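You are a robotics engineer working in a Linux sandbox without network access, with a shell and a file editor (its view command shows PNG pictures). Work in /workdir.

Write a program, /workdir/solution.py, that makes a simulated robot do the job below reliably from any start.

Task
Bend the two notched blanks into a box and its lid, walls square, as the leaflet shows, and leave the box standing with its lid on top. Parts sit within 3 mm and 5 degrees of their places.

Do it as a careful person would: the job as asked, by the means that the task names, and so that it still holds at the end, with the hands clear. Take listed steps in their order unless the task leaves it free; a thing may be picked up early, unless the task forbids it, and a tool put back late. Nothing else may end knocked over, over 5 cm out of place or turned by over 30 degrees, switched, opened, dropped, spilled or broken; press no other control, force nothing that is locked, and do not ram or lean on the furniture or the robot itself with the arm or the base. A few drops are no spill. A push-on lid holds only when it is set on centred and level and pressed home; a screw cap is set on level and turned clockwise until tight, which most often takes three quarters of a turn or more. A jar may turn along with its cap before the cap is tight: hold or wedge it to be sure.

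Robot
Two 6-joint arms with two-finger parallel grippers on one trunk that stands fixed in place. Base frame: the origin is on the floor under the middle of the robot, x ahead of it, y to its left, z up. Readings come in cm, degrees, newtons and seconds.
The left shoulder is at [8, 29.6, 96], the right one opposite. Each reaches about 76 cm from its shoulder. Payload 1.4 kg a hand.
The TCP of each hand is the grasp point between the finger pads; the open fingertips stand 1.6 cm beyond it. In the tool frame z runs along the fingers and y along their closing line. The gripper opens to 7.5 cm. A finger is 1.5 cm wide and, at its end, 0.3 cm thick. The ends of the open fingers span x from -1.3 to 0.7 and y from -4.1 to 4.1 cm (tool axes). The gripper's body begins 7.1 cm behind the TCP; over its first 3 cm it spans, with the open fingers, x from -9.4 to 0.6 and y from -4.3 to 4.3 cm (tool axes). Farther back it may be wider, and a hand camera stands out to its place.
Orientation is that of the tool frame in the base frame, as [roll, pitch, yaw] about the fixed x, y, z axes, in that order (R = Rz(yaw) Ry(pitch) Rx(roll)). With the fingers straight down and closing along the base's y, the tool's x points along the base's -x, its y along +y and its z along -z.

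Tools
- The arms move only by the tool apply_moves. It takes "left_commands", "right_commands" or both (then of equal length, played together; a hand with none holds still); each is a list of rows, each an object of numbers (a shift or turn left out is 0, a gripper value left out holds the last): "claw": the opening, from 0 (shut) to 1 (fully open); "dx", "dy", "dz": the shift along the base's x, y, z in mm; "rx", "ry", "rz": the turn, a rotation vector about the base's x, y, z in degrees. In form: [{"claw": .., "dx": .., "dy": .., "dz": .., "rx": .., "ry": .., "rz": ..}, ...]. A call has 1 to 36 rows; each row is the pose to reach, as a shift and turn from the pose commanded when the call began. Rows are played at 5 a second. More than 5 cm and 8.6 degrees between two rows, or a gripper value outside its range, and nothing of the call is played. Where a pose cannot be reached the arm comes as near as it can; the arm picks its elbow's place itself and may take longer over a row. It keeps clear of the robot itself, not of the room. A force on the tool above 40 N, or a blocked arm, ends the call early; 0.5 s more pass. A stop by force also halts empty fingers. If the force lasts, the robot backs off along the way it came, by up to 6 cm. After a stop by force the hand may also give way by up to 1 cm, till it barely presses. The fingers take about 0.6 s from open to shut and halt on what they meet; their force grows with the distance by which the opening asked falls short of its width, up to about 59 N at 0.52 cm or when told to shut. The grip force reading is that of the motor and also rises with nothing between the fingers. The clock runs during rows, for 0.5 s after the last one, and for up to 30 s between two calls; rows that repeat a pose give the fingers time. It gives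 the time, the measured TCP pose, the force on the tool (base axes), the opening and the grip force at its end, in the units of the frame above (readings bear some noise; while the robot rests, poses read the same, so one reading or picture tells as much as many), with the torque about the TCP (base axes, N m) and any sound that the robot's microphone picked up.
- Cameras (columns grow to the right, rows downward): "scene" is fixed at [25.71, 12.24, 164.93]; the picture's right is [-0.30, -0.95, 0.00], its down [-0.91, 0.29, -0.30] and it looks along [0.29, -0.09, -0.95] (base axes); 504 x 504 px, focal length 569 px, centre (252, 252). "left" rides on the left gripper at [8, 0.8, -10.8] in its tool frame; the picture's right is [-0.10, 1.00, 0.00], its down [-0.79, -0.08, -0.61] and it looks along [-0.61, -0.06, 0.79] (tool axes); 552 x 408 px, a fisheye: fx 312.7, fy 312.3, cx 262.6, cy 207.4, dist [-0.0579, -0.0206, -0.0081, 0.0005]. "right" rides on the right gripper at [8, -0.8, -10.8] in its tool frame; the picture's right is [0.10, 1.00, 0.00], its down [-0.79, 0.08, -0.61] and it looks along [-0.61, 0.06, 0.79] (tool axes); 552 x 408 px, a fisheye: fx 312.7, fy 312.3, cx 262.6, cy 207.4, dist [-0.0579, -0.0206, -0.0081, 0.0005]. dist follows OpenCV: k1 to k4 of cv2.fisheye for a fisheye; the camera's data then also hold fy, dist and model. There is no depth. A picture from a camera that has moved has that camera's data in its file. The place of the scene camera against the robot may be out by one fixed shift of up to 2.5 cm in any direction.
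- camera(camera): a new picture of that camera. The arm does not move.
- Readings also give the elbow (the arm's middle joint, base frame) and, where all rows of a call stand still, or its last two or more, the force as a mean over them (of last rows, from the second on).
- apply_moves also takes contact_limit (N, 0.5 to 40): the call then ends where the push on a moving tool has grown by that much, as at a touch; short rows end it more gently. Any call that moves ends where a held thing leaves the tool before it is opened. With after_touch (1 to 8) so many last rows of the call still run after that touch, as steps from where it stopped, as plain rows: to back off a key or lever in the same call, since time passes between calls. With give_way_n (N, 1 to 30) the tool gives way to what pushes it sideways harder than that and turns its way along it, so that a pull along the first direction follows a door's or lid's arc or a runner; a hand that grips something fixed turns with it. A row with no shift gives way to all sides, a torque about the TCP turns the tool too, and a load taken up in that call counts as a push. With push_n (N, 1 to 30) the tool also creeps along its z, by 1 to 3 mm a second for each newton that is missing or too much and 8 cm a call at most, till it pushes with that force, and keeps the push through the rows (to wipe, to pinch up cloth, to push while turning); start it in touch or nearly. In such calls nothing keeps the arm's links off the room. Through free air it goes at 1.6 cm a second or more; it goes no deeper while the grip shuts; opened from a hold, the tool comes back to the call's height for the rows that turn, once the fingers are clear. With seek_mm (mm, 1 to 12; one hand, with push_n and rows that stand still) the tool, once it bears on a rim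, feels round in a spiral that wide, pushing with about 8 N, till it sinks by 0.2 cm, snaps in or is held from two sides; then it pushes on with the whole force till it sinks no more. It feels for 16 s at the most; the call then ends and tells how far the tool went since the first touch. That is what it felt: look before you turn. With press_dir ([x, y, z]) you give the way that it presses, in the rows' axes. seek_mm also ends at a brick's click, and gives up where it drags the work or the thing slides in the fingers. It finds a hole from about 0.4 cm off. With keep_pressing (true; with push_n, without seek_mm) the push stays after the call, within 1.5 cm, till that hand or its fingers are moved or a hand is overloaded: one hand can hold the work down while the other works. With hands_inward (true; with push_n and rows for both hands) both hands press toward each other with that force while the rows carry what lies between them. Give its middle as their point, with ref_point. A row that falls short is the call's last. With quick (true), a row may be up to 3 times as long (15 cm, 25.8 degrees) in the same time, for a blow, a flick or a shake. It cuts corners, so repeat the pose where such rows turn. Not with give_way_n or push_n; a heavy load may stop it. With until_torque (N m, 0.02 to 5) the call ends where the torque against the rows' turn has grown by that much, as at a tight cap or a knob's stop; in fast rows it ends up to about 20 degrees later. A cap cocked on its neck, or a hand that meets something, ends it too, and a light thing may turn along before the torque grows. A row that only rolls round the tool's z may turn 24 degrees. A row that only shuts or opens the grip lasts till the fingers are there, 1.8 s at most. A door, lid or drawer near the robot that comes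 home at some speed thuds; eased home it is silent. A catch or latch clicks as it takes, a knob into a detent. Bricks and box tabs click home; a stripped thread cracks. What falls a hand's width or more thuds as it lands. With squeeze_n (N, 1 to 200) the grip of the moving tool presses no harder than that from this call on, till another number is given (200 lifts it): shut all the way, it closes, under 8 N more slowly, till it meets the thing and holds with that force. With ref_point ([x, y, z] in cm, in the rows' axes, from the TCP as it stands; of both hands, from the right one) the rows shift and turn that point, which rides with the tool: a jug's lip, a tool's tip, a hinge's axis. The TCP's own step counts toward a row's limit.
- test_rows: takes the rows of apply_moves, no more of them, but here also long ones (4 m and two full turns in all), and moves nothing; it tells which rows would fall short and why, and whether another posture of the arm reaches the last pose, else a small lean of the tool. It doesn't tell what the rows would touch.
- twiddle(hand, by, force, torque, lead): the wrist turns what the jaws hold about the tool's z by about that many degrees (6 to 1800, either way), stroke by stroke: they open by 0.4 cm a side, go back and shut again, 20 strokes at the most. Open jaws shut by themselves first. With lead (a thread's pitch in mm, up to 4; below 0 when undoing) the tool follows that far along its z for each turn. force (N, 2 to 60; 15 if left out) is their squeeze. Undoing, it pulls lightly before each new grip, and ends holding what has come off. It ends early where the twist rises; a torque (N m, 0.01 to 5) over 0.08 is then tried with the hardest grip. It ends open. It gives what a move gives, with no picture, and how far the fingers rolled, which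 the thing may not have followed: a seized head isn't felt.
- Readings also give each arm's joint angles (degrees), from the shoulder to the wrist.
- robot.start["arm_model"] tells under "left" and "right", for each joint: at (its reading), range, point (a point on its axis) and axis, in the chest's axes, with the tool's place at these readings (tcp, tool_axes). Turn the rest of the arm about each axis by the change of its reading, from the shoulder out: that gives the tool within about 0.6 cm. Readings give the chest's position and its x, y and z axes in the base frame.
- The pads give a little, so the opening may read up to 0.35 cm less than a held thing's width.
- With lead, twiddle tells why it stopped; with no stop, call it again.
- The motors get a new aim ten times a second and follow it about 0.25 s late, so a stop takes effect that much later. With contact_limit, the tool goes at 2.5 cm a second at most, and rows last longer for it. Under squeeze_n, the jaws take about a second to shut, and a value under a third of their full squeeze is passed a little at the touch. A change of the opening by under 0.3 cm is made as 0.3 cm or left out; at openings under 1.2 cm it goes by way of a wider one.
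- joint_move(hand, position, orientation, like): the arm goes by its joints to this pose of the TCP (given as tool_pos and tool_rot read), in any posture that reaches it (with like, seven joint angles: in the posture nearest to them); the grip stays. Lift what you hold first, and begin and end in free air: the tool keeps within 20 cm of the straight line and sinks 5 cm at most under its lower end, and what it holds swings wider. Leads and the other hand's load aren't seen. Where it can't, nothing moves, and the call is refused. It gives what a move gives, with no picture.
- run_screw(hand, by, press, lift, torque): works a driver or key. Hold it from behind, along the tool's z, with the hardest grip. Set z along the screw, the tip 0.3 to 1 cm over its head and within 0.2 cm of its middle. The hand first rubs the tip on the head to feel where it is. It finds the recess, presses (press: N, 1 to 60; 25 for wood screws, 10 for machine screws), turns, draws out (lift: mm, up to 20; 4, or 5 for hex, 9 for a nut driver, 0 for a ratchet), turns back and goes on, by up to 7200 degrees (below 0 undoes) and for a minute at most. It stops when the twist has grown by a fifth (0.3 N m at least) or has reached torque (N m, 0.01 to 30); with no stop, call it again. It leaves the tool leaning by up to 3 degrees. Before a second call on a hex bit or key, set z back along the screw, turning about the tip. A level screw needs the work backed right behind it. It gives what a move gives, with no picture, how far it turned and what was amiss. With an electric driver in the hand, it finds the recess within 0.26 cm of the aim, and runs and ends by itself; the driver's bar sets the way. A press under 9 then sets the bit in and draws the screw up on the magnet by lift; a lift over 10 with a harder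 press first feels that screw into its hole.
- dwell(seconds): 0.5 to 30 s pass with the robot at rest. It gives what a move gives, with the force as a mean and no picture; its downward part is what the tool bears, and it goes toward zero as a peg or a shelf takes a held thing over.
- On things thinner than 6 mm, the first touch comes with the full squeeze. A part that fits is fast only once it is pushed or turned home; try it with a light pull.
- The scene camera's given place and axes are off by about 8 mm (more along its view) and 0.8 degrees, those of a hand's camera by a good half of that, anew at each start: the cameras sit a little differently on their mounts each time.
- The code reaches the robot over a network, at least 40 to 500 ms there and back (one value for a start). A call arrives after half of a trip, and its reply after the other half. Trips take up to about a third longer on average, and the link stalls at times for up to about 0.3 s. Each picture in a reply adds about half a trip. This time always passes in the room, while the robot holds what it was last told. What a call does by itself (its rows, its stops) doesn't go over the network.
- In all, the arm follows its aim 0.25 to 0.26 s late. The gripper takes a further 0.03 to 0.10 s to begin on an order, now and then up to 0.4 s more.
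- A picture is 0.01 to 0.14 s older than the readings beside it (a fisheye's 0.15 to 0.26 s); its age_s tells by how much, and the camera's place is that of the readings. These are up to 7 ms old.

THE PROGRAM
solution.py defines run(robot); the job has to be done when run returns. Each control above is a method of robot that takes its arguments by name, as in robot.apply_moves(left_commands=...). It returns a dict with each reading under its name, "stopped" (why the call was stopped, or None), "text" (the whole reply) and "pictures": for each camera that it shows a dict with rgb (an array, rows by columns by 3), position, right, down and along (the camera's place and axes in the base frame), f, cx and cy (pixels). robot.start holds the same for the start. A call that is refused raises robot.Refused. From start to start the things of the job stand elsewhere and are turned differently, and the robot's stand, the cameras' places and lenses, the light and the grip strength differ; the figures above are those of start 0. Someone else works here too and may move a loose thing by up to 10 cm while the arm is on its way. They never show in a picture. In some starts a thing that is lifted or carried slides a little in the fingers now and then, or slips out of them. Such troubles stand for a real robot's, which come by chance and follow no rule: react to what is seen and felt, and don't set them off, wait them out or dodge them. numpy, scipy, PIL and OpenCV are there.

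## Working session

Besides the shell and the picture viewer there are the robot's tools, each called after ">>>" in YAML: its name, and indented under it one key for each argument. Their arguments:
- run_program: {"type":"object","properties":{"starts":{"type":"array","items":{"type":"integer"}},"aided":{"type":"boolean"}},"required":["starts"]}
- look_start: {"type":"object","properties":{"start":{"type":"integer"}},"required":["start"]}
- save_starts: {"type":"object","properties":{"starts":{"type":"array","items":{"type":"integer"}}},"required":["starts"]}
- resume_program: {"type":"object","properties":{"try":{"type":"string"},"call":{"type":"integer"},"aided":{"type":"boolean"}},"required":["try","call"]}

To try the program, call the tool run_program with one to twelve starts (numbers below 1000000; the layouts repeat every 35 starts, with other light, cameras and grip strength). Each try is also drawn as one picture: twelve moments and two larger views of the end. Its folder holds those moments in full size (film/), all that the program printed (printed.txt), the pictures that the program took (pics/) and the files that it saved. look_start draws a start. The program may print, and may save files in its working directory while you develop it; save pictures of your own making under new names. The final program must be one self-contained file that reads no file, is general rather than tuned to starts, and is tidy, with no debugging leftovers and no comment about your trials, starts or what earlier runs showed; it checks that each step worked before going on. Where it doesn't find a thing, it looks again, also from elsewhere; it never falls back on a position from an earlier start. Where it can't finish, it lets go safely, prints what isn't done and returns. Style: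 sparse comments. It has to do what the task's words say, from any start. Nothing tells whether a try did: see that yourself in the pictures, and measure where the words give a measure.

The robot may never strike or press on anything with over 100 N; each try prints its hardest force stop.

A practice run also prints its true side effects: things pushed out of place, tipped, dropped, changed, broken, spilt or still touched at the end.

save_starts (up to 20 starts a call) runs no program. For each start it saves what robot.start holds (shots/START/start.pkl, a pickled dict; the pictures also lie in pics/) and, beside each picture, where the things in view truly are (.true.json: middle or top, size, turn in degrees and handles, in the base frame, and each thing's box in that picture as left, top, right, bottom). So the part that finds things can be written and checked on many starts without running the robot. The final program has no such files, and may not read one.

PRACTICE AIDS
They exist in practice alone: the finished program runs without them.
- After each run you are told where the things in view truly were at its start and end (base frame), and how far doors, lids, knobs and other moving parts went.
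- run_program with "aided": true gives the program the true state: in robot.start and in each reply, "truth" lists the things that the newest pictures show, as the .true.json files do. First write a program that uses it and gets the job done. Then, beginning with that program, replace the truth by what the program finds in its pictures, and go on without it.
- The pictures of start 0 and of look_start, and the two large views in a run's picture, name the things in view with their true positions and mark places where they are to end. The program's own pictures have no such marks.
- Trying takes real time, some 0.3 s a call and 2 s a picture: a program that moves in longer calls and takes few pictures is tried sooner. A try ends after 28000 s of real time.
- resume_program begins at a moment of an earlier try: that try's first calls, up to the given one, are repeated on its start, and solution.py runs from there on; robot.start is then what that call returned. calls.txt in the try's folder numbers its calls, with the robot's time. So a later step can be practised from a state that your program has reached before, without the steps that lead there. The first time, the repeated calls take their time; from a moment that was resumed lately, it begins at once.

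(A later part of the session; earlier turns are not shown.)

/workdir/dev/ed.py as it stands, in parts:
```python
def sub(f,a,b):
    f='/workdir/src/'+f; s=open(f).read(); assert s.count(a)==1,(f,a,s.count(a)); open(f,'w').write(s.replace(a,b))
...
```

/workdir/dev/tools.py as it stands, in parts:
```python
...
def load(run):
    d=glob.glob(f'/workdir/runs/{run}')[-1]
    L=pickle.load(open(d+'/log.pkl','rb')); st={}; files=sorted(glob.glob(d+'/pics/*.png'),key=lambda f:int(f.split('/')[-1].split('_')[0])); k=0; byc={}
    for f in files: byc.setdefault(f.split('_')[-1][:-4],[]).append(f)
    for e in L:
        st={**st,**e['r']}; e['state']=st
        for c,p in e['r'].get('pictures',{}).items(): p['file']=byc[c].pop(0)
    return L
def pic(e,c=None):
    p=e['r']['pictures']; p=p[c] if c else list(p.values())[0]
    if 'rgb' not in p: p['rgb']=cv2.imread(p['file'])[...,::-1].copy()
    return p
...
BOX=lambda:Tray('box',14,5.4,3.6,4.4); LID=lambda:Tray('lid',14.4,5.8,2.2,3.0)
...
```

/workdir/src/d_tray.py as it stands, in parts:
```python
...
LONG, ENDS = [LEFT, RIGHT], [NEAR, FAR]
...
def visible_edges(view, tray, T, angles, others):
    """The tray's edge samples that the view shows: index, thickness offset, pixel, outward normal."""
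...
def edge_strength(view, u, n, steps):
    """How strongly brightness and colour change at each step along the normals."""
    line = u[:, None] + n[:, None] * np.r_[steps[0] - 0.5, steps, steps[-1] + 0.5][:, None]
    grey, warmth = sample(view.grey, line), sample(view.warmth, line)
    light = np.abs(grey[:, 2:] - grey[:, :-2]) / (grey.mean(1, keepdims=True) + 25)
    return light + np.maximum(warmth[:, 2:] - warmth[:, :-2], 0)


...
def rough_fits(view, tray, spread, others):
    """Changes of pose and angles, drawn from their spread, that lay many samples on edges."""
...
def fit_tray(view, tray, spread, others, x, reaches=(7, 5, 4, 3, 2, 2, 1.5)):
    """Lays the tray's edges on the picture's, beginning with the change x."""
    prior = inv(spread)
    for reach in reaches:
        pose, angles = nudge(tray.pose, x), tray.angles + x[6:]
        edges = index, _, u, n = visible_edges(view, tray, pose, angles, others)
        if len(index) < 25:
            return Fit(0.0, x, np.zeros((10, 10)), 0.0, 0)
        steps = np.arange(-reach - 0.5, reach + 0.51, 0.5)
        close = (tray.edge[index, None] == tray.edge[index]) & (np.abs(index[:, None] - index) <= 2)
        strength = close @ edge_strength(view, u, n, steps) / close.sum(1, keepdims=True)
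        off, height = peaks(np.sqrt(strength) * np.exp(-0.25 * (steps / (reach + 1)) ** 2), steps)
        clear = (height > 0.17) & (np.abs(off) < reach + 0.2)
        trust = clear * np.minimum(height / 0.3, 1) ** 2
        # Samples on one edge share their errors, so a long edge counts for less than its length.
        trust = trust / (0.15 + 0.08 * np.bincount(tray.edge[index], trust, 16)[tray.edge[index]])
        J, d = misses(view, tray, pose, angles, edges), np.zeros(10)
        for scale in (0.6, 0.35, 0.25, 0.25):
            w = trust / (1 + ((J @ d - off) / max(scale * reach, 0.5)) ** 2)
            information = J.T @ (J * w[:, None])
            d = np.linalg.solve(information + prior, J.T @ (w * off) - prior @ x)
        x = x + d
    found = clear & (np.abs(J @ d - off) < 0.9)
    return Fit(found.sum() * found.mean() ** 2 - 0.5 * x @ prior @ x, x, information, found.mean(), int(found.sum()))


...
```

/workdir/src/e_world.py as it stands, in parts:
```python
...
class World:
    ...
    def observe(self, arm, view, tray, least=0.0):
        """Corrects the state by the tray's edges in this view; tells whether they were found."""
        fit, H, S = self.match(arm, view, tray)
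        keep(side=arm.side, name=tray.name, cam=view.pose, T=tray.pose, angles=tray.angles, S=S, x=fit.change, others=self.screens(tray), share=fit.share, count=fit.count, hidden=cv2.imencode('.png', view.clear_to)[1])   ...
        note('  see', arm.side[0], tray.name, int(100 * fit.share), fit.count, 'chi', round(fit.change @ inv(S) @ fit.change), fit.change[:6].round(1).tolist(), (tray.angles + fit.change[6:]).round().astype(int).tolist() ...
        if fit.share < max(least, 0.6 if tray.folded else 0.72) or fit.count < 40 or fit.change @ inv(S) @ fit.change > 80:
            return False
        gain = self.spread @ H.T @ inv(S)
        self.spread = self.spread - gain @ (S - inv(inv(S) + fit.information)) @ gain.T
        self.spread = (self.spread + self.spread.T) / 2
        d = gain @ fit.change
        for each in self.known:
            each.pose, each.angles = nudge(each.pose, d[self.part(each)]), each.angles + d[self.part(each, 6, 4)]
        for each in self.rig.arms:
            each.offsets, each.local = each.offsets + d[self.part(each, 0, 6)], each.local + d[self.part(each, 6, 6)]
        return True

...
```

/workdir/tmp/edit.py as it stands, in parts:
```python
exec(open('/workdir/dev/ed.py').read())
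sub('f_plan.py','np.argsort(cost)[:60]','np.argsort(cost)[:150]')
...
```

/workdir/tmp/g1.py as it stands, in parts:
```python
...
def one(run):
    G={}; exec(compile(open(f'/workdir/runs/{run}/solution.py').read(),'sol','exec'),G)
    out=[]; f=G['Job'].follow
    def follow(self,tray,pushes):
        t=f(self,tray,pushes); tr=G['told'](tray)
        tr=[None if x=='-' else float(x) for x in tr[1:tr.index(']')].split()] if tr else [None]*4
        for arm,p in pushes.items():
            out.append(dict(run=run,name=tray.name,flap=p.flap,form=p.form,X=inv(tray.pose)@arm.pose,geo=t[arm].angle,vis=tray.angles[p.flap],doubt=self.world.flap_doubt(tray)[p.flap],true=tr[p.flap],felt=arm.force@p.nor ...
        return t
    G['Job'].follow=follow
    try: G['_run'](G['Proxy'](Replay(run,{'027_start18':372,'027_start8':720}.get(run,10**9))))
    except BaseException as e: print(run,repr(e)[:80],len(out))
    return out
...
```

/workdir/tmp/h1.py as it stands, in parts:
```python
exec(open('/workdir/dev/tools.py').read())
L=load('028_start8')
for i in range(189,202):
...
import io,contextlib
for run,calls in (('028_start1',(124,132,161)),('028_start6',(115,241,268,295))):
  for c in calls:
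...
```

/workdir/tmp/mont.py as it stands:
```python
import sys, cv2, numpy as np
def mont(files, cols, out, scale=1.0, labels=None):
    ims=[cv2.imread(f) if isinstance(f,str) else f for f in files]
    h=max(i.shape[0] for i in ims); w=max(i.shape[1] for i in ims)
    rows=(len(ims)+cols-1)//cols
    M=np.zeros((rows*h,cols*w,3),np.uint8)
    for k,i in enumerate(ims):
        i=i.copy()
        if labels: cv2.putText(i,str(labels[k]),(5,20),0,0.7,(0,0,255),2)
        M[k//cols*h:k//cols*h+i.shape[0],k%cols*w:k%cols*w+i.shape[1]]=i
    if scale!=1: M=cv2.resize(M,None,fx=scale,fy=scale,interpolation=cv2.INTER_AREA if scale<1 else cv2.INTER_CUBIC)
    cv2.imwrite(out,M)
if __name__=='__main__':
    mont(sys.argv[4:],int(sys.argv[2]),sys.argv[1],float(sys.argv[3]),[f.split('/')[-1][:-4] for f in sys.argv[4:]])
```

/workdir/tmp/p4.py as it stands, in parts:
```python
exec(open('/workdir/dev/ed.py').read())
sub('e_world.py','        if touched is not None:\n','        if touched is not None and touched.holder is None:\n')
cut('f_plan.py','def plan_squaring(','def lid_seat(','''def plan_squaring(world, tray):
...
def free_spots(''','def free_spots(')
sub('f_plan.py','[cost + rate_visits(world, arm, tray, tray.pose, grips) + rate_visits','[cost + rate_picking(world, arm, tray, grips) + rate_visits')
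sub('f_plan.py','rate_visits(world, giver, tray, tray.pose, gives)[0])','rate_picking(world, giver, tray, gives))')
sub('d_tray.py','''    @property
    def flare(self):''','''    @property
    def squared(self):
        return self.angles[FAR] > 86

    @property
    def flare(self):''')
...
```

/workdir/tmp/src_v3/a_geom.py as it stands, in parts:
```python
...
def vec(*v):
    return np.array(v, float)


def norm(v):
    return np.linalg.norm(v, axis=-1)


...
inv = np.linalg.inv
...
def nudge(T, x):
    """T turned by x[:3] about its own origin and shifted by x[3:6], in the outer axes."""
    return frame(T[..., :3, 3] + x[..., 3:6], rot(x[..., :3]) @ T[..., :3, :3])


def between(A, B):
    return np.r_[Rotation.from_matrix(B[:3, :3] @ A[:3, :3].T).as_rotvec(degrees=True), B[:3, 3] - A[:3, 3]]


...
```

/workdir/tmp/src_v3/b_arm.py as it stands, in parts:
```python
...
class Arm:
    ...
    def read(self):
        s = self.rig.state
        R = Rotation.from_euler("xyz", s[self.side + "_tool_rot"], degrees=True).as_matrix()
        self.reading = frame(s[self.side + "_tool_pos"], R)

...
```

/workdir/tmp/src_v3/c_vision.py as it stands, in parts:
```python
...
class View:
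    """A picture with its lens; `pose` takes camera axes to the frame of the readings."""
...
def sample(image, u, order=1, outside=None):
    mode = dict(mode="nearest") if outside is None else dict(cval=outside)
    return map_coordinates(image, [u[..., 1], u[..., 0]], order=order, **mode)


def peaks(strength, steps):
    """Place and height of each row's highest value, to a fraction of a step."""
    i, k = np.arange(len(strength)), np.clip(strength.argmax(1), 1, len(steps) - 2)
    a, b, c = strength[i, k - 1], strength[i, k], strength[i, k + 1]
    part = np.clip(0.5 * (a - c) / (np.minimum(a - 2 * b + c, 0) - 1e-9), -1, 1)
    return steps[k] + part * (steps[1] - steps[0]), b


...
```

```bash
cd /workdir; sed -n 300,600p src/g_job.py
```

```text
            self.lay_down(arm, tray)
        arm.jaws(7.5)
        raise Trouble(f"the {tray.name} slipped in the {arm.side} hand")

    def lay_down(self, arm, tray):
        """Lowers whatever is in the hand until the bench bears it, at the nearest free spot."""
        world = self.world
        tray.pose = shift(z=50) @ tray.pose
        spots, cost = free_spots(world, tray, False)
        hands = shift(z=8) @ spots @ turn(y=-10) @ DOWN
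        costs = cost + rate_poses(world, arm, hands, None) + norm((hands - arm.pose)[:, :2, 3]) / 10
        self.travel(arm, hands[costs.argmin()])
        self.lower(arm, 7 + tray.wall)
        tray.pose = spots[costs.argmin()]
        arm.jaws(7.5)
        arm.slide(shift(z=7) @ arm.pose)

    def see_grip(self, arm):
        """Measures how the tray sits in the fingers, where it may have slid or swung; tells whether it was seen."""
        world = self.world
        tray, view = world.load(arm), world.view(arm)
        world.loosen(tray, 2, 2, 0.25, 0.25)
        fit = world.match(arm, view, tray)[0]
        swung = arm.pose @ turn(y=np.arange(-60, 61, 12)) @ tray.seat if fit.share < 0.75 else []
        return world.choose(arm, view, tray, swung, (5, 5, 0.8, 0.8), 0.7, 1.3 * fit.merit + 5) or world.observe(arm, view, tray)

    def clasp(self, arm, tray, grip, force):
        self.straddle(arm, tray, grip)
        arm.jaws(0, force)
        note('  grasp', round(arm.gap * 100), self.rig.state[arm.side + '_finger_force'], arm.force, told(tray))  # dev
        if not -0.18 < arm.gap - 2 * tray.reach[LEFT] < 0.7:
            self.withdraw(arm, tray)
            raise Trouble(f"the {arm.side} hand missed the {tray.name}")

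    def grasp(self, arm, tray, grip):
        self.clasp(arm, tray, grip, GENTLE)
        self.world.hand_over(tray, arm)

    def pick(self, tray, arm, grip):
        """Lifts the tray clear of what it lies on. Tilted or clamped, it would jam on its block."""
        self.park(self.rig.other(arm))
        self.grasp(arm, tray, grip)
        top, step = apply(tray.pose, tray.hull())[:, 2].max(), (tray.wall + 2.5) * UP
        for _ in range(4):
            arm.slide(frame(step) @ arm.pose, 0.4)
            self.check_grip(arm)
            self.see_grip(arm)
            clear = apply(tray.pose, tray.hull())[:, 2].min() - top
            note('  picked', float(clear), arm.force, told(tray))  # dev
            if clear > 0.8:
                return arm.jaws(0, FIRM if tray is self.lid and not tray.rim_up else GENTLE)
            step = UP * (2 - clear) - np.sign(tray.pose[2, 0]) * tray.pose[:3, 0] * (1, 1, 0)  # toward the end that has hooked
        self.lower(arm, 8)
        self.release(arm, tray)
        raise Trouble(f"the {tray.name} does not come free")

    def lower(self, arm, depth):
        """Goes down until something bears the hand; tells whether it did within that depth."""
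        for _ in range(int(depth / 0.25) + 1):
            if not self.rig.move({arm: [shift(z=-0.25) @ arm.aim]}) or arm.force[2] > 5:
                self.check_grip(arm)
                return True
        return False

    def release(self, arm, tray):
        self.world.hand_over(tray, None)
        self.withdraw(arm, tray)

    def set_down(self, tray, spot):
        arm, world = tray.holder, self.world
        self.park(self.rig.other(arm))
        self.travel(arm, shift(z=2.5) @ spot @ inv(tray.seat))
        self.see_grip(arm)
        arm.slide(shift(z=1) @ spot @ inv(tray.seat))
        arm.settle(shift(z=1) @ spot @ inv(tray.seat), 0.15)
        self.check_grip(arm)
        if not self.lower(arm, 3.5):
            raise Trouble(f"nothing bears the {tray.name}")
        note('  landed', arm.force, between(spot, tray.pose), told(tray))  # dev
        world.hand_over(tray, None)
        world.place(tray, frame([*tray.pose[:2, 3], spot[2, 3]], spot[:3, :3]), 0.3, 3, 0.6, 0.4)
        self.withdraw(arm, tray)
        if not world.look(arm, tray):
            raise Trouble(f"the {tray.name} is not where it was set down")
        note('  set down', tray.pose[:3, 3], heading(tray.pose), told(tray))  # dev

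    def move_aside(self, tray):
        """Stands the tray on a free part of the bench, the same side up."""
        if tray.holder is None:
            self.pick(tray, *plan_carrying(self.world, tray)[:2])
        self.set_down(tray, plan_carrying(self.world, tray)[2])

    def turn_over(self, tray):
        """One hand passes the tray to the other, which sets it down the other way up."""
        if tray.holder is None:
            self.pick(tray, *plan_turn(self.world, tray)[:2])
        giver, give, meet, take, spot = plan_turn(self.world, tray)
        taker = self.rig.other(giver)
        note('turn', giver.side, meet[:3, 3], spot[:3, 3], heading(spot))  # dev
        self.park(taker)
        self.travel(giver, meet @ give)
        self.see_grip(giver)
        self.grasp(taker, tray, take)
        self.withdraw(giver, tray)
        self.park(giver)
        self.check_grip(taker)
        self.see_grip(taker)
        self.set_down(tray, spot)

    def feel_side(self, tray):
        """Finds out which side of a fallen tray is up, by whether the shut fingers sink into it."""
        arm, grip = plan_visit(self.world, tray, *grips_on(tray, tray.rim_up, -0.6, (0,), 16))
        self.park(self.rig.other(arm))
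        self.hover(tray, lambda: {arm: tray.pose @ grip})
        arm.slide(tray.pose @ grip)
        if self.lower(arm, 1.9) == tray.rim_up:
            tray.pose = tray.pose @ tray.face(True)
        tray.side_known = True
        arm.slide(shift(z=4) @ arm.pose)
        note('  felt', tray.name, tray.rim_up, told(tray))  # dev

    def tip_over(self, tray):
        """Pinches a tray that lies on a long wall, and leans it over until it falls flat."""
        arm, grip, leant = plan_tipping(self.world, tray)
        self.park(self.rig.other(arm))
        self.straddle(arm, tray, grip)
        arm.jaws(0, GENTLE / 2)
        arm.slide(shift(z=2) @ arm.pose)
        arm.slide(leant @ grip)
        arm.jaws(tray.wall + 1.5)
        arm.slide(arm.pose @ shift(z=-tray.grip_depth - 2))
        tray.pose, tray.side_known = leant, False
        self.retreat()
        self.survey()

    def orient(self, tray, rim_up):
        """Gets a tray to lie, or to hang in a hand, with the wanted side up."""
        if tray.holder is None and tray.on_side:
            self.tip_over(tray)
            if tray.on_side:
                raise Trouble(f"the {tray.name} lies on its side")
        if not tray.side_known:
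            self.feel_side(tray)
        if tray.rim_up != rim_up:
            self.turn_over(tray)

    def cover(self):
        """Hooks one corner of the tilted lid over the box, and draws the box along while levelling the lid."""
        world, box, lid = self.world, self.box, self.lid
        if lid.holder is None:
            self.pick(lid, *plan_covering(world)[:2])
        arm, _, way, steps = plan_covering(world)
        self.park(self.rig.other(arm))

        def hand(step):
            return lid_seat(box.pose @ way, box) @ step @ inv(lid.seat)

        seen = []
        for step in steps[:len(APPROACH)]:
            self.travel(arm, hand(step))
            self.see_grip(arm)
            world.loosen(box, yaw=0.5, xy=0.1)
            seen.append(world.look(arm, box))
            note('  over', seen, world.doubt(arm, box), told(lid)[20:42], told(box)[20:42])  # dev
            if not any(seen) and len(seen) == 2:
                raise Trouble("lost sight of the box")
        for step in steps[len(APPROACH):]:
            arm.slide(hand(step), 0.4)
            arm.settle(hand(step), 0.1, 2)
            self.check_grip(arm)
            note('  entry', between(hand(step), arm.pose), arm.force.round(), told(lid)[20:42], told(box)[20:42])  # dev
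        home = hand(np.eye(4))[2, 3]
        for x, y, yaw in ((0, 0, 0), (0.3, 0.3, 2), (-0.3, 0.3, -2), (-0.3, -0.3, 2), (0.3, -0.3, -2)):
            self.rig.move({arm: [nudge(arm.aim, vec(0, 0, yaw, x, y, 0.3))]})
            self.lower(arm, 3)
            note('  home', float(arm.pose[2, 3] - home), told(lid), told(box))  # dev
            if arm.pose[2, 3] < home + 0.75:
                break
        else:
            arm.slide(shift(z=4) @ arm.pose, 0.4)
            raise Trouble("the lid does not go on")
        self.release(arm, lid)
        world.place(box, frame([*lid.pose[:2, 3], box.pose[2, 3]], box.pose[:3, :3]), 0.3, 3, 0.4, 0.3)
        world.place(lid, lid_seat(box.pose, box), 4, 3, 0.4, 0.7)

    # ---- the whole

    @property
    def box_stands(self):
        box = self.box
        upright = box.holder is None and box.side_known and box.rim_up and slant(box.pose) < 5
        return upright and box.pose[2, 3] < self.world.bench + 1.5

    @property
    def lid_is_on(self):
        rise = self.lid.pose[2, 3] - self.box.pose[2, 3] - self.box.wall
        note('  lid on?', float(rise), slant(self.lid.pose), told(self.lid))  # dev
        return self.box_stands and self.world.covered and slant(self.lid.pose) < 4 and abs(rise) < 0.9

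    def form(self, tray):
        """Bends the long walls, then the end walls, for which the block is turned so that both hands get behind them."""
        for _ in range(3):
            if tray.angles[LONG].min() < 52:
                self.fold(tray, LONG)
            if tray.angles[LONG].min() < 86 and not any(self.squeeze(tray) for _ in range(3)):
                break
            if tray.angles[ENDS].min() < 86:
                if not tray.crosswise:
                    tray.home = tray.pose
                    self.slew(tray)
                self.fold(tray, ENDS)
                self.park(*self.rig.arms)
            self.survey()
            note('formed', tray.name, tray.angles.round(1), told(tray))  # dev
            tray.formed = tray.angles.min() > 86
            if tray.formed:
                return
        raise Trouble(f"the walls of the {tray.name} are not square")

    def assemble(self):
        world, box, lid = self.world, self.box, self.lid

        def awkward():
            return not self.box_stands or rate_covering(world, box.pose @ BOTH_WAYS)[0].min() > 24

        if (lid.holder is not None or world.covered) and awkward():
            self.move_aside(lid)
            self.survey()
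        self.orient(box, True)
        if not self.box_stands:
            self.move_aside(box)
        self.orient(lid, False)
        if not world.covered and lid.holder is None and awkward():
            self.move_aside(box)
        self.cover()
        self.survey()
        if not self.lid_is_on:
            raise Trouble("the lid is not down on the box")

    def work(self):
        if any(arm.mount is None for arm in self.rig.arms):
            self.calibrate()
        self.survey()
        for tray in self.world.trays:
            note(tray.name, tray.pose[:3, 3], heading(tray.pose), tray.angles.round())  # dev
            if not tray.formed:
                self.form(tray)
            if tray.vacated is None and tray.home is not None and tray.crosswise:
                self.slew(tray)
        if not self.lid_is_on:
            self.assemble()
        self.park(*self.rig.arms)

    def retreat(self):
        for arm in self.rig.arms:
            with suppress(Trouble):
                self.check_grip(arm)
            if arm.pose[2, 3] < self.world.bench + 12:
                arm.slide(shift(z=3) @ arm.pose)
        for arm in sorted(self.rig.arms, key=lambda arm: self.world.load(arm) is not None):
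            self.park(arm)

    def give_up(self):
        """Puts down what the hands hold: on a free spot, or else on its block."""
        for tray in self.world.trays:
            arm = tray.holder
            with suppress(*self.troubles):
                if arm is not None:
                    self.set_down(tray, plan_carrying(self.world, tray)[2])
            with suppress(*self.troubles):
                if tray.holder is not None:
                    self.travel(arm, frame(tray.block[:3, 3] + 8 * UP) @ turn(y=-12) @ DOWN)
                    self.lower(arm, 13)
                    self.release(arm, tray)
        with suppress(*self.troubles):
            self.retreat()

    def run(self):
        for attempt in range(10):
            try:
                if attempt:
                    self.retreat()
                self.work()
                return print("Done: the box stands with its lid on.")
            except self.troubles as trouble:
                print(f"Looking again: {trouble}.")
                note('TROUBLE', trouble, told(self.box), '|', told(self.lid))  # dev
        self.give_up()
        unbent = [f"the walls of the {tray.name} are not all bent square" for tray in self.world.trays if tray.angles.min() < 85]
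        print("Not done:", "; ".join(unbent + ["the lid is not seen to be on the standing box"]))


def run(robot):
    Job(robot).run()
```

```bash
cd /workdir; cat tmp/s.py; python3 tmp/s.py 031_start1 56,67,69,84 "k=2,cols=2"
```

```text
import sys
exec(open('dev/tools.py').read())
L=load(sys.argv[1]); idx=[int(a) for a in sys.argv[2].split(',')]
kw=eval('dict(%s)'%(sys.argv[3] if len(sys.argv)>3 else ''))
sheet(L,idx,**kw)
```

View /workdir/tmp/m.png

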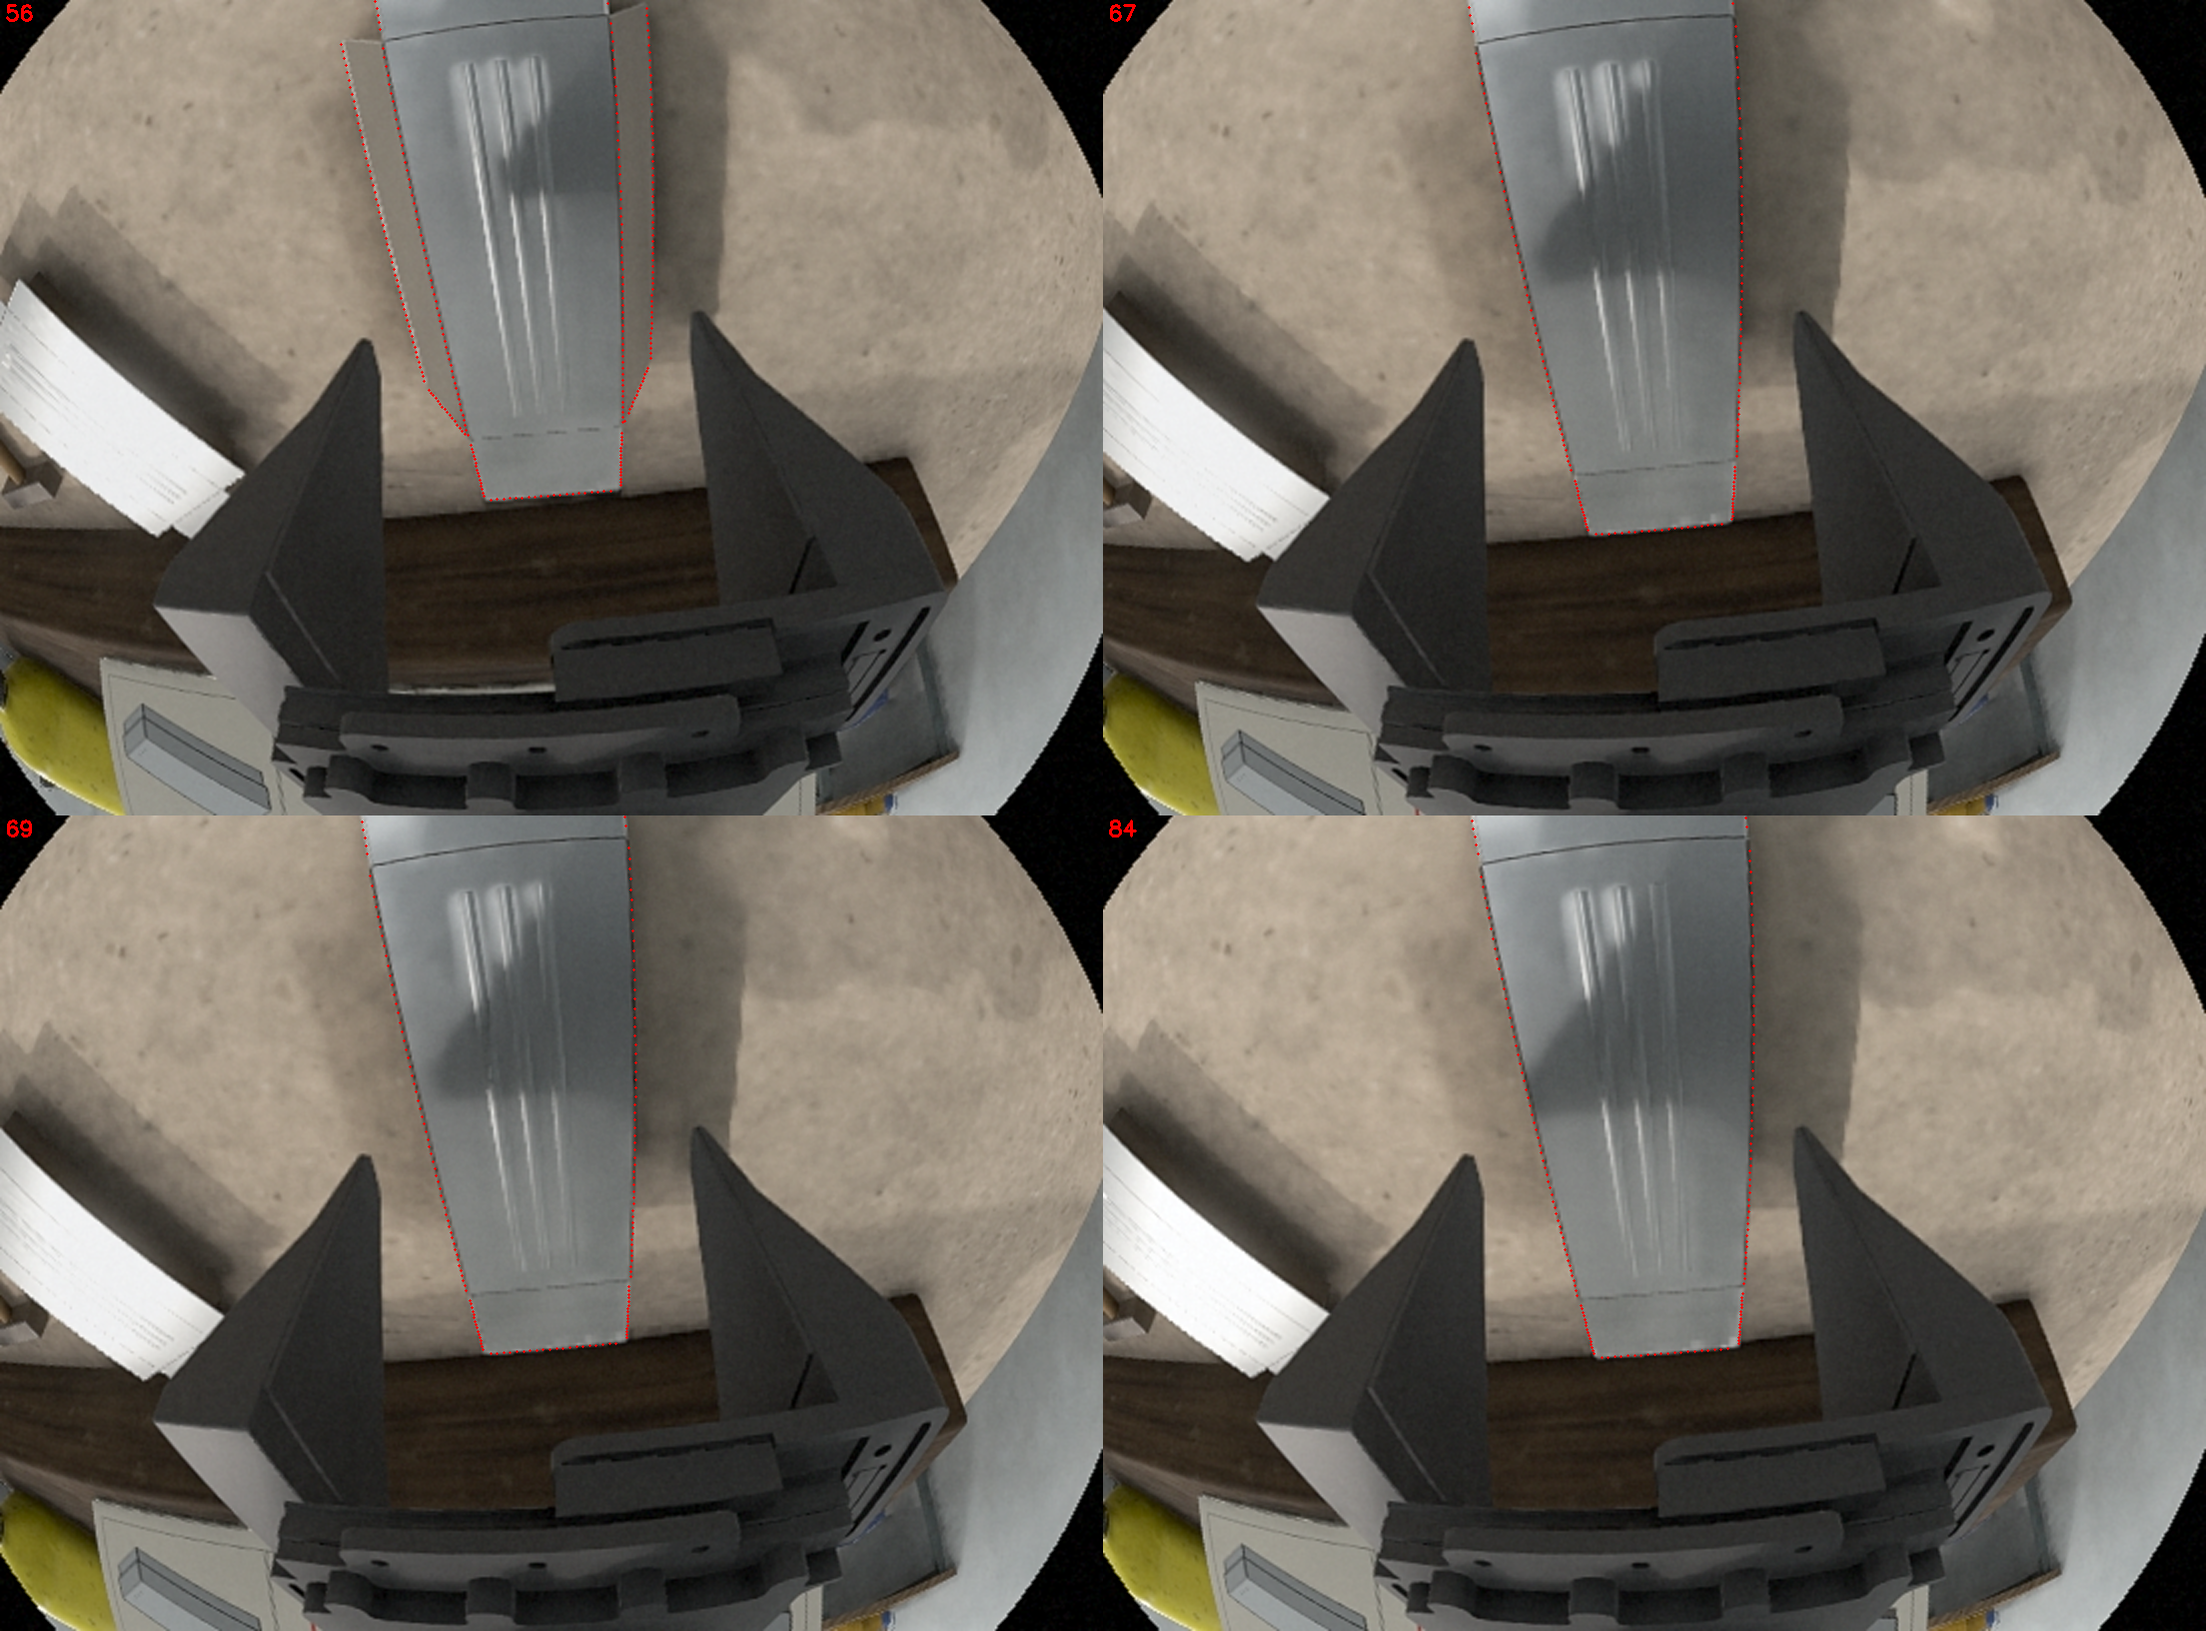

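```bash
cd /workdir; cat dev/tools.py; cat dev/build.sh; cat dev/e9.py; ls dev tmp | head -80
```

```text
import sys, glob, pickle, os
sys.path[:0]=['/workdir/tmp','/workdir/dev']
from mont import mont
for f in sorted(glob.glob('/workdir/src/*.py')): exec(compile(open(f).read(),f,'exec'))
np.set_printoptions(precision=2, suppress=True, linewidth=170)
def note(*a): print(*a)
def keep(**k): pass
def load(run):
    d=glob.glob(f'/workdir/runs/{run}')[-1]
    L=pickle.load(open(d+'/log.pkl','rb')); st={}; files=sorted(glob.glob(d+'/pics/*.png'),key=lambda f:int(f.split('/')[-1].split('_')[0])); k=0; byc={}
    for f in files: byc.setdefault(f.split('_')[-1][:-4],[]).append(f)
    for e in L:
        st={**st,**e['r']}; e['state']=st
        for c,p in e['r'].get('pictures',{}).items(): p['file']=byc[c].pop(0)
    return L
def pic(e,c=None):
    p=e['r']['pictures']; p=p[c] if c else list(p.values())[0]
    if 'rgb' not in p: p['rgb']=cv2.imread(p['file'])[...,::-1].copy()
    return p
def toolpose(st,h): return frame(st[h+'_tool_pos'],Rotation.from_euler('xyz',st[h+'_tool_rot'],degrees=True).as_matrix())
def bgr(p,g=.75): return (255*(p['rgb'][...,::-1]/255.)**g).astype('u1').copy()
def draw(im,view,tray,T,angles,others=(),col=(0,0,255),k=1):
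    for u in visible_edges(view,tray,T,angles,others)[2]: cv2.circle(im,tuple(np.round((u+.5)*k-.5).astype(int)),0 if k<2 else 1,col,-1)
BOX=lambda:Tray('box',14,5.4,3.6,4.4); LID=lambda:Tray('lid',14.4,5.8,2.2,3.0)
LAY=[((47.7,13.7,18),(46.8,-4.9,2)),((45.3,11.1,1),(51.1,-10,30)),((36.3,7.1,14),(37.3,-13,-11)),((44.8,20.7,-18),(45.1,-.2,-38)),((49.8,15.5,7),(48.3,2.9,2)),((48,10.5,-5),(52.3,-5.2,10)),((41.8,8,-15),(47.5,-4.6,-12)),((51.9,5.7,-17),(47.5,-13.7,2)),((47.1,12,-14),(47.8,-7.7,-14)),((48,22,26),(51.9,-1.2,12)),((53.5,1.7,23),(45.7,-14.2,0)),((41.5,-.4,-16),(42.9,-14.8,26)),((43.8,10.4,11),(45,-3,-10)),((43.6,16.8,3),(44.7,3.5,-37)),((47.8,14.6,-32),(45.9,-8.8,33)),((41.4,18.3,-36),(40.8,2.2,-3)),((44.5,.6,18),(44.5,-16,24)),((36.4,9.2,-21),(32.1,-11.8,-38)),((41.4,14.6,-21),(47.5,-.8,-19)),((43.5,17,-20),(42.6,-4.5,26)),
 ((51,24,-35),(53,0,30)),((52,23,35),(52,-17,35))]
def fake(lay,gap=2.5):
    class R: Refused=KeyError; start=pickle.load(open('/workdir/shots/14/start.pkl','rb'))
    job=Job(R); w=job.world
    for t,p in zip(w.trays,lay): t.pose=shift(p[0],p[1],76+t.block_height)@turn(z=p[2]); pass
    w.baulk=shift(max(t.pose[0,3]+11 for t in w.trays)+gap,0,76)
    for a in job.rig.arms: a.mount=a.given_mount=inv(a.reading)@View(R.start['pictures'][a.side]).pose
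    return job
BAULK=[(63.0,2.5),(62.2,2.0),(51.5,1.5),(62.0,0.0),(66.4,-0.5),(69.4,0.0),(57.9,2.5),(68.4,-2.0),(65.8,-1.5),(62.2,0.0),(69.2,-1.0),(59.6,-0.5),(57.0,3.5),(62.5,0.5),(64,2.0),(58.2,-2.0),(63.2,3.0),(50,0.0),(58.7,-2.5),(56.6,-0.5),(66,0),(64,0)]
def layout(k):
    job=fake(LAY[k]); job.world.baulk=shift(BAULK[k][0],0,76)@turn(z=BAULK[k][1]); return job
def sheet(run,idx,cols=3,k=1,crop=None,scale=1,out='/workdir/tmp/m.png'):
    L=load(run) if isinstance(run,str) else run; ims=[]
    for i in idx:
        p=pic(L[i]); v=View(p); im=cv2.resize(bgr(p),None,fx=k,fy=k,interpolation=cv2.INTER_CUBIC)
        for K in L[i].get('keep',[]):
            v.pose=K['cam']; h=cv2.imdecode(K['hidden'],0); v.clear_to=h if h.max()>1 else 255-255*h; t=BOX() if K['name']=='box' else LID()
            draw(im,v,t,nudge(K['T'],K['x']),K['angles']+K['x'][6:],K['others'],k=k)
        if crop: im=im[crop[0]*k:crop[1]*k,crop[2]*k:crop[3]*k]
        ims.append(im)
    mont(ims,cols,out,scale,[str(i) for i in idx])
class Done(BaseException): pass
class Replay:
    """Feeds a logged run's replies back; raises Done after call `upto`."""
    class Refused(Exception): pass
    def __init__(s,run,upto=10**9):
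        s.L=load(run) if isinstance(run,str) else run; s.i=0; s.upto=upto; s.start=s.L[0]['r']
    def __getattr__(s,n):
        def f(**kw):
            s.i+=1
            if s.i>s.upto or s.i>=len(s.L): raise Done
            e=s.L[s.i]; assert e['name']==n,(s.i,e['name'],n)
            if e['r'].get('pictures'): pic(e)
            return e['r']
        return f
def replay(run,upto):
    """Runs that run's own solution.py up to a call; gives its globals and the frames' locals."""
    G={}; exec(compile(open(glob.glob(f'/workdir/runs/{run}')[-1]+'/solution.py').read(),'sol','exec'),G)
    try: G['_run'](G['Proxy'](Replay(run,upto)))
    except BaseException as e:
        tb=e.__traceback__; F={}
        while tb: F[tb.tb_frame.f_code.co_name]=tb.tb_frame.f_locals; tb=tb.tb_next
        if not isinstance(e,Done): print('ended by',repr(e))
        return G,F
#!/bin/bash
# usage: build.sh [experiment.py]
cd /workdir
if [ -n "$1" ]; then cat src/[a-y]*.py dev/devlog.py $1 > solution.py; else cat src/*.py dev/devlog.py > solution.py; fi
cat >> solution.py <<'F'
_run = run
def run(robot): devrun(robot, _run)
F
python3 -m py_compile solution.py
def run(robot):
    job=resumed(robot)
    job.rig.move({a:[shift(z=8)@a.aim] for a in job.rig.arms})
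    job.rig.move({a:[shift(0,a.sign*10,0)@a.aim] for a in job.rig.arms})
    for a in job.rig.arms: a.anchor()
    for t in job.world.trays:
        for f in range(4): job.world.swing(t,f,90,1)
    job.run()
dev:
build.sh
devlog.py
e1.py
e2.py
e3.py
e4.py
e5.py
e6.py
e7.py
e8.py
e9.py
ed.py
lib0.py
show.sh
tools.py
vis0.py

tmp:
a.png
a1.py
a2.py
a3.py
a4.py
a5.py
a6.py
b.png
edit.py
f_task_hold.py
fc.pkl
fing.py
g1.py
g2.py
h1.py
h2.py
lay.py
leaf.png
looks.pkl
m.png
mont.py
ortho.py
p1.py
p2.py
p3.py
p4.py
q.pkl
q.py
s.py
src_v1
src_v2
src_v3
stiff.py
t1.py
t2.py
t3.py
t3.txt
t3b.txt
t3s.sh
t4.py
t5.py
t6.py
t7.py
touch.pkl
```

```bash
cd /workdir; cat dev/devlog.py; cat > tmp/u1.py <<'E'
exec(open('dev/tools.py').read())
L=load('031_start1'); e=L[69]; p=pic(e); v=View(p); K=e['keep'][0]
v.pose=K['cam']; v.clear_to=cv2.imdecode(K['hidden'],0); t=BOX(); t.angles=K['angles']
T=nudge(K['T'],K['x']); A=K['angles']+K['x'][6:]
idx,_,u,n=visible_edges(v,t,T,A,K['others'])
steps=np.arange(-4,4.1,.5)
S=edge_strength(v,u,n,steps)
for ed in np.unique(t.edge[idx]):
    m=np.flatnonzero(t.edge[idx]==ed)
    for part in np.array_split(m,max(1,len(m)//10)):
        line=u[part,None]+n[part,None]*steps[:,None]
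        print(ed//4,ed%4-1,len(part),'S',(S[part].mean(0)*100).round().astype(int),'g',sample(v.grey,line).mean(0)[::2].round().astype(int),'w',(100*sample(v.warmth,line).mean(0)[::4]).round().astype(int))
E
python3 tmp/u1.py
```

```text
# ---- development only
import pickle, traceback
np.set_printoptions(precision=2, suppress=True, linewidth=170)
LOG=[]; NOTES=[]
def note(*a):
    s=' '.join(f'{x:.2f}' if isinstance(x,float) else str(x) for x in a); NOTES.append(f'[{len(LOG)-1}] '+s)
def keep(**k): LOG[-1].setdefault('keep',[]).append(k)
def _strip(r): return {k:({c:{a:b for a,b in p.items() if a!='rgb'} for c,p in v.items()} if k=='pictures' else v) for k,v in r.items()}
class Proxy:
    def __init__(s,r): s._r=r; s.start=r.start; s.Refused=r.Refused; LOG.append(dict(name='start',kw={},r=_strip(r.start)))
    def __getattr__(s,n):
        def f(**kw):
            r=getattr(s._r,n)(**kw); LOG.append(dict(name=n,kw=kw,r=_strip(r)))
            if r.get('stopped'): note('STOPPED',r['stopped'][:150])
            for k in r:
                if 'out of reach' in k or 'sound' in k or 'hear' in k: note('!!',k,r[k])
            return r
        return f
def truth(name):
    for t in LOG[-1]['r'].get('truth',[]):
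        if t['name']==name: return t
def flaps(w):
    return [ (truth(f'{a} {w} flap') or {}).get('now') for a in('first long','second long','first end','second end')]
def devrun(robot,f):
    try: f(Proxy(robot))
    except Exception: NOTES.append(traceback.format_exc()); print(traceback.format_exc()[-150:])
    pickle.dump(LOG,open('log.pkl','wb')); open('notes.txt','w').write('\n'.join(NOTES)+'\n')
def told(tray):
    for e in LOG[::-1]:
        if 'truth' in e['r']: break
    T={t['name']:t for t in e['r'].get('truth',[])}
    if not T: return ''
    w=tray.name; b=T.get('wide box blank' if w=='box' else 'narrow lid blank',{}); k=T.get(w+' forming block',{})
    return ' '.join(str(v) for v in([T.get(f'{a} {w} flap',{}).get('now') for a in('first end','second long','second end','first long')],b.get('centre'),b.get('yaw'),b.get('tilt'),k.get('centre'))).replace(',','').replace('None','-')
def resumed(robot):
    job=Job(robot)
    for a in job.rig.arms:
        q=np.delete(robot.start[a.side+'_joint angles'],2)
        a.first=np.eye(4); a.first=inv(a.chain(q)[0])@a.reading
    return job
0 -1 16 S [ 1  1  2  4  5  7 10 13 17 16 11  6  4  2  2  1  1] g [93 93 93 96 88 76 73 73 74] w [ 2  4 13 21 23]
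0 0 10 S [ 1  1  2  3  4  8 22 47 63 59 48 33 18 10  8  6  4] g [ 97  98 100  96  63  25  10  11  12] w [ 1  1  9 37 49]
0 0 10 S [ 2  2  2  4 11 25 44 58 60 51 35 20 12  9  7  5  4] g [ 99 101 100  83  44  16  10  11  12] w [ 1  2 12 40 51]
0 1 16 S [ 2  1  2  3  4  7 11 15 20 20 16 10  5  3  3  2  2] g [ 98  99 100  99  88  73  66  67  68] w [ 1  2 10 20 23]
1 2 11 S [ 2  2  3  6 13 20 17 14 16 21 16  7  3  2  1  1  1] g [ 96  97  94  78  77  98 105 105 105] w [ 0  5 18 24 25]
1 2 11 S [ 1  2  3  7 15 20 19 17 10 14 11  6  3  2  1  1  1] g [88 89 85 70 63 73 78 79 80] w [-1  3 16 22 23]
1 2 11 S [ 2  2  4 12 21 26 30 19 16 11  9  7  4  2  2  1  1] g [70 70 63 47 38 39 43 44 45] w [-3  1 13 19 20]
1 2 11 S [ 1  2  4 11 21 24 21 12 13 15 11  6  3  2  2  2  2] g [53 53 48 36 34 42 46 46 46] w [-5  0 14 19 20]
1 2 11 S [ 2  3  6 14 24 30 26 12 14 14  9  5  3  2  2  1  1] g [65 65 57 40 37 45 48 49 49] w [-6  0 15 19 20]
2 -1 2 S [ 1  1  2  6 10 13 12 14 32 32 25 12  5  3  2  2  2] g [79 79 83 93 84 60 53 54 56] w [-6 -4  6 18 20]
2 1 5 S [ 1  2  5  8  9  8 10 17 23 20 13  7  4  3  2  2  2] g [165 163 153 148 133 112 110 112 115] w [-3  0 12 25 27]
3 2 11 S [ 3  4 10 22 38 35 20 13 20 19 10  5  2  2  1  1  1] g [129 127 106  73  76  95  99  99  98] w [-4  4 21 26 27]
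3 2 11 S [ 2  3  8 17 31 36 20 12 17 20 11  4  2  1  1  1  1] g [107 107  93  63  65  84  87  87  87] w [-2  5 22 27 28]
3 2 11 S [ 2  3  8 15 22 21 13 12 18 16  9  4  2  2  1  1  1] g [94 93 83 68 74 87 90 89 89] w [ 0  7 22 28 29]
3 2 11 S [ 1  2  7 13 19 20 13 13 16 14  9  5  2  2  2  1  1] g [102 101  91  77  84  96  99  99  99] w [ 0  7 21 27 28]
3 2 11 S [ 1  3  6 11 16 15 10 15 20 17 10  5  2  2  1  1  1] g [104 103  94  84  96 114 118 117 117] w [ 0  7 20 26 27]
```

```bash
cd /workdir; cat > tmp/u2.py <<'E'
exec(open('dev/tools.py').read())
def shares(v,t,T,A,others):
    idx,_,u,n=visible_edges(v,t,T,A,others)
    if len(idx)<25: return None
    steps=np.arange(-2,2.01,.5)
    close=(t.edge[idx,None]==t.edge[idx])&(np.abs(idx[:,None]-idx)<=2)
    S=close@edge_strength(v,u,n,steps)/close.sum(1,keepdims=True)
    off,h=peaks(np.sqrt(S)*np.exp(-.25*(steps/2.5)**2),steps)
    old=(h>.17)&(abs(off)<.9)
    fold=t.kind[idx]==2
    off2,h2=peaks(np.sqrt(S)*np.where(fold[:,None]&(steps<-.7),.6,1)*np.exp(-.25*(steps/2.5)**2),steps)
    b=(h2>.17)&(abs(off2)<.9)
    off3,h3=peaks(np.sqrt(S[:,2:]),steps[2:])
    c=old|(fold&(h3>.17)&(abs(off3)<.9)&(h3>.65*h))
    return old.mean(),b.mean(),c.mean()
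rng=np.random.default_rng(0); good=[];bad=[]
for run in('027_start18','028_start8','028_start6','030_start1','031_start1'):
    L=load(run)
    for i,e in enumerate(L):
        for K in e.get('keep',[]):
            if K['angles'].max()<70 or (run=='031_start1' and i>90): continue
            v=View(pic(e)); v.pose=K['cam']; v.clear_to=cv2.imdecode(K['hidden'],0)
            if v.clear_to.max()<=1: v.clear_to=255-255*v.clear_to
            t=BOX() if K['name']=='box' else LID(); t.angles=K['angles']
            s=shares(v,t,nudge(K['T'],K['x']),K['angles']+K['x'][6:],K['others'])
            if s: good.append(s)
            if rng.random()<.35:
                t.pose=nudge(K['T'],vec(0,0,rng.uniform(-25,25),*rng.uniform(-4,4,2),0)); S=np.diag(vec(1,1,3,.6,.6,.5,1,1,1,1)**2)
                f=max(fit_tray(v,t,S,[],x) for x in [np.zeros(10)]+rough_fits(v,t,S,[]))
                d=between(nudge(t.pose,f.change),nudge(K['T'],K['x']))
                s=shares(v,t,nudge(t.pose,f.change),t.angles+f.change[6:],[])
                if s and norm(d[3:])>1 and f.count>=40 and f.change@inv(S)@f.change<80: bad.append(s)
good=np.array(good);bad=np.array(bad);print(len(good),len(bad))
print(np.percentile(good,[2,5,10,25,50],axis=0));print(np.percentile(bad,[50,75,90,95,100],axis=0))
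E
time python3 tmp/u2.py
```

```text
833 202
[[0.04 0.05 0.04]
 [0.07 0.09 0.08]
 [0.12 0.14 0.12]
 [0.26 0.29 0.27]
 [0.82 0.89 0.83]]
[[0.4  0.44 0.41]
 [0.54 0.57 0.54]
 [0.67 0.69 0.67]
 [0.74 0.76 0.75]
 [0.88 0.88 0.88]]
real	0m51.310s
user	1m25.653s
sys	0m1.525s
```

```bash
cd /workdir; cat > tmp/u3.py <<'E'
src=open('tmp/u2.py').read()
exec(src[:src.index('rng=np')])
for run,rg in(('031_start1',range(55,90)),('027_start18',range(0,500))):
    L=load(run)
    for i in rg:
        if i>=len(L): break
        e=L[i]
        for K in e.get('keep',[]):
            if K['angles'].max()<50 or K['share']>.72: continue
            v=View(pic(e)); v.pose=K['cam']; v.clear_to=cv2.imdecode(K['hidden'],0)
            t=BOX() if K['name']=='box' else LID(); t.angles=K['angles']
            s=shares(v,t,nudge(K['T'],K['x']),K['angles']+K['x'][6:],K['others'])
            print(run,i,K['name'],K['angles'].round(),K['count'],np.array(s))
E
time python3 tmp/u3.py
```

```text
031_start1 67 box [-0. 90.  0. 90.] 97 [0.58 1.   0.68]
031_start1 69 box [-0. 90.  0. 90.] 91 [0.54 1.   0.69]
031_start1 71 box [-0. 90.  0. 90.] 91 [0.54 1.   0.56]
031_start1 84 box [-0. 89. -0. 90.] 98 [0.58 1.   0.79]
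031_start1 86 box [-0. 89. -0. 90.] 88 [0.52 1.   0.61]
027_start18 312 lid [-0. 90. -0. 90.] 110 [0.66 0.94 0.68]
027_start18 316 lid [-0. 90. -0. 90.] 171 [0.67 0.75 0.67]
027_start18 320 lid [-0. 90. -0. 89.] 149 [0.59 0.74 0.6 ]
027_start18 332 lid [ 0. 90.  0. 88.] 166 [0.7  0.72 0.7 ]
027_start18 335 lid [ 4. 90.  1. 88.] 162 [0.71 0.71 0.71]
027_start18 350 lid [65. 93. 66. 88.] 169 [0.68 0.74 0.68]
027_start18 353 lid [64. 93. 73. 88.] 173 [0.67 0.76 0.69]
027_start18 356 lid [68. 93. 83. 88.] 175 [0.66 0.75 0.66]
027_start18 359 lid [70. 93. 86. 88.] 169 [0.65 0.74 0.66]
027_start18 368 lid [90. 93. 90. 88.] 155 [0.62 0.63 0.63]
027_start18 376 lid [90. 93. 89. 88.] 204 [0.13 0.14 0.13]
027_start18 441 box [90. 91. 89. 92.] 52 [0.71 0.74 0.71]
027_start18 465 lid [90. 90. 88. 90.] 136 [0.05 0.09 0.06]
real	0m1.272s
user	0m1.058s
sys	0m0.104s
```

```bash
cd /workdir; cat dev/ed.py; python3 - <<'E'
exec(open('/workdir/dev/ed.py').read())
sub('d_tray.py',"""        off, height = peaks(np.sqrt(strength) * np.exp(-0.25 * (steps / (reach + 1)) ** 2), steps)
""","""        inner = (tray.kind[index, None] == 2) & (steps < -0.7) & (reach < 3)  # a fold shows as two edges; the outer one counts
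        off, height = peaks(np.sqrt(strength) * np.exp(-0.25 * (steps / (reach + 1)) ** 2 - 0.5 * inner), steps)
""")
sub('e_world.py',"0.6 if tray.folded else 0.72","0.62 if tray.angles[LONG].min() > 80 else 0.72")
E
dev/build.sh
```

```text
def sub(f,a,b):
    f='/workdir/src/'+f; s=open(f).read(); assert s.count(a)==1,(f,a,s.count(a)); open(f,'w').write(s.replace(a,b))
def cut(f,a,b,new):
    f='/workdir/src/'+f; s=open(f).read(); i=s.index(a); j=s.index(b,i) if b else len(s); open(f,'w').write(s[:i]+new+s[j:])
```

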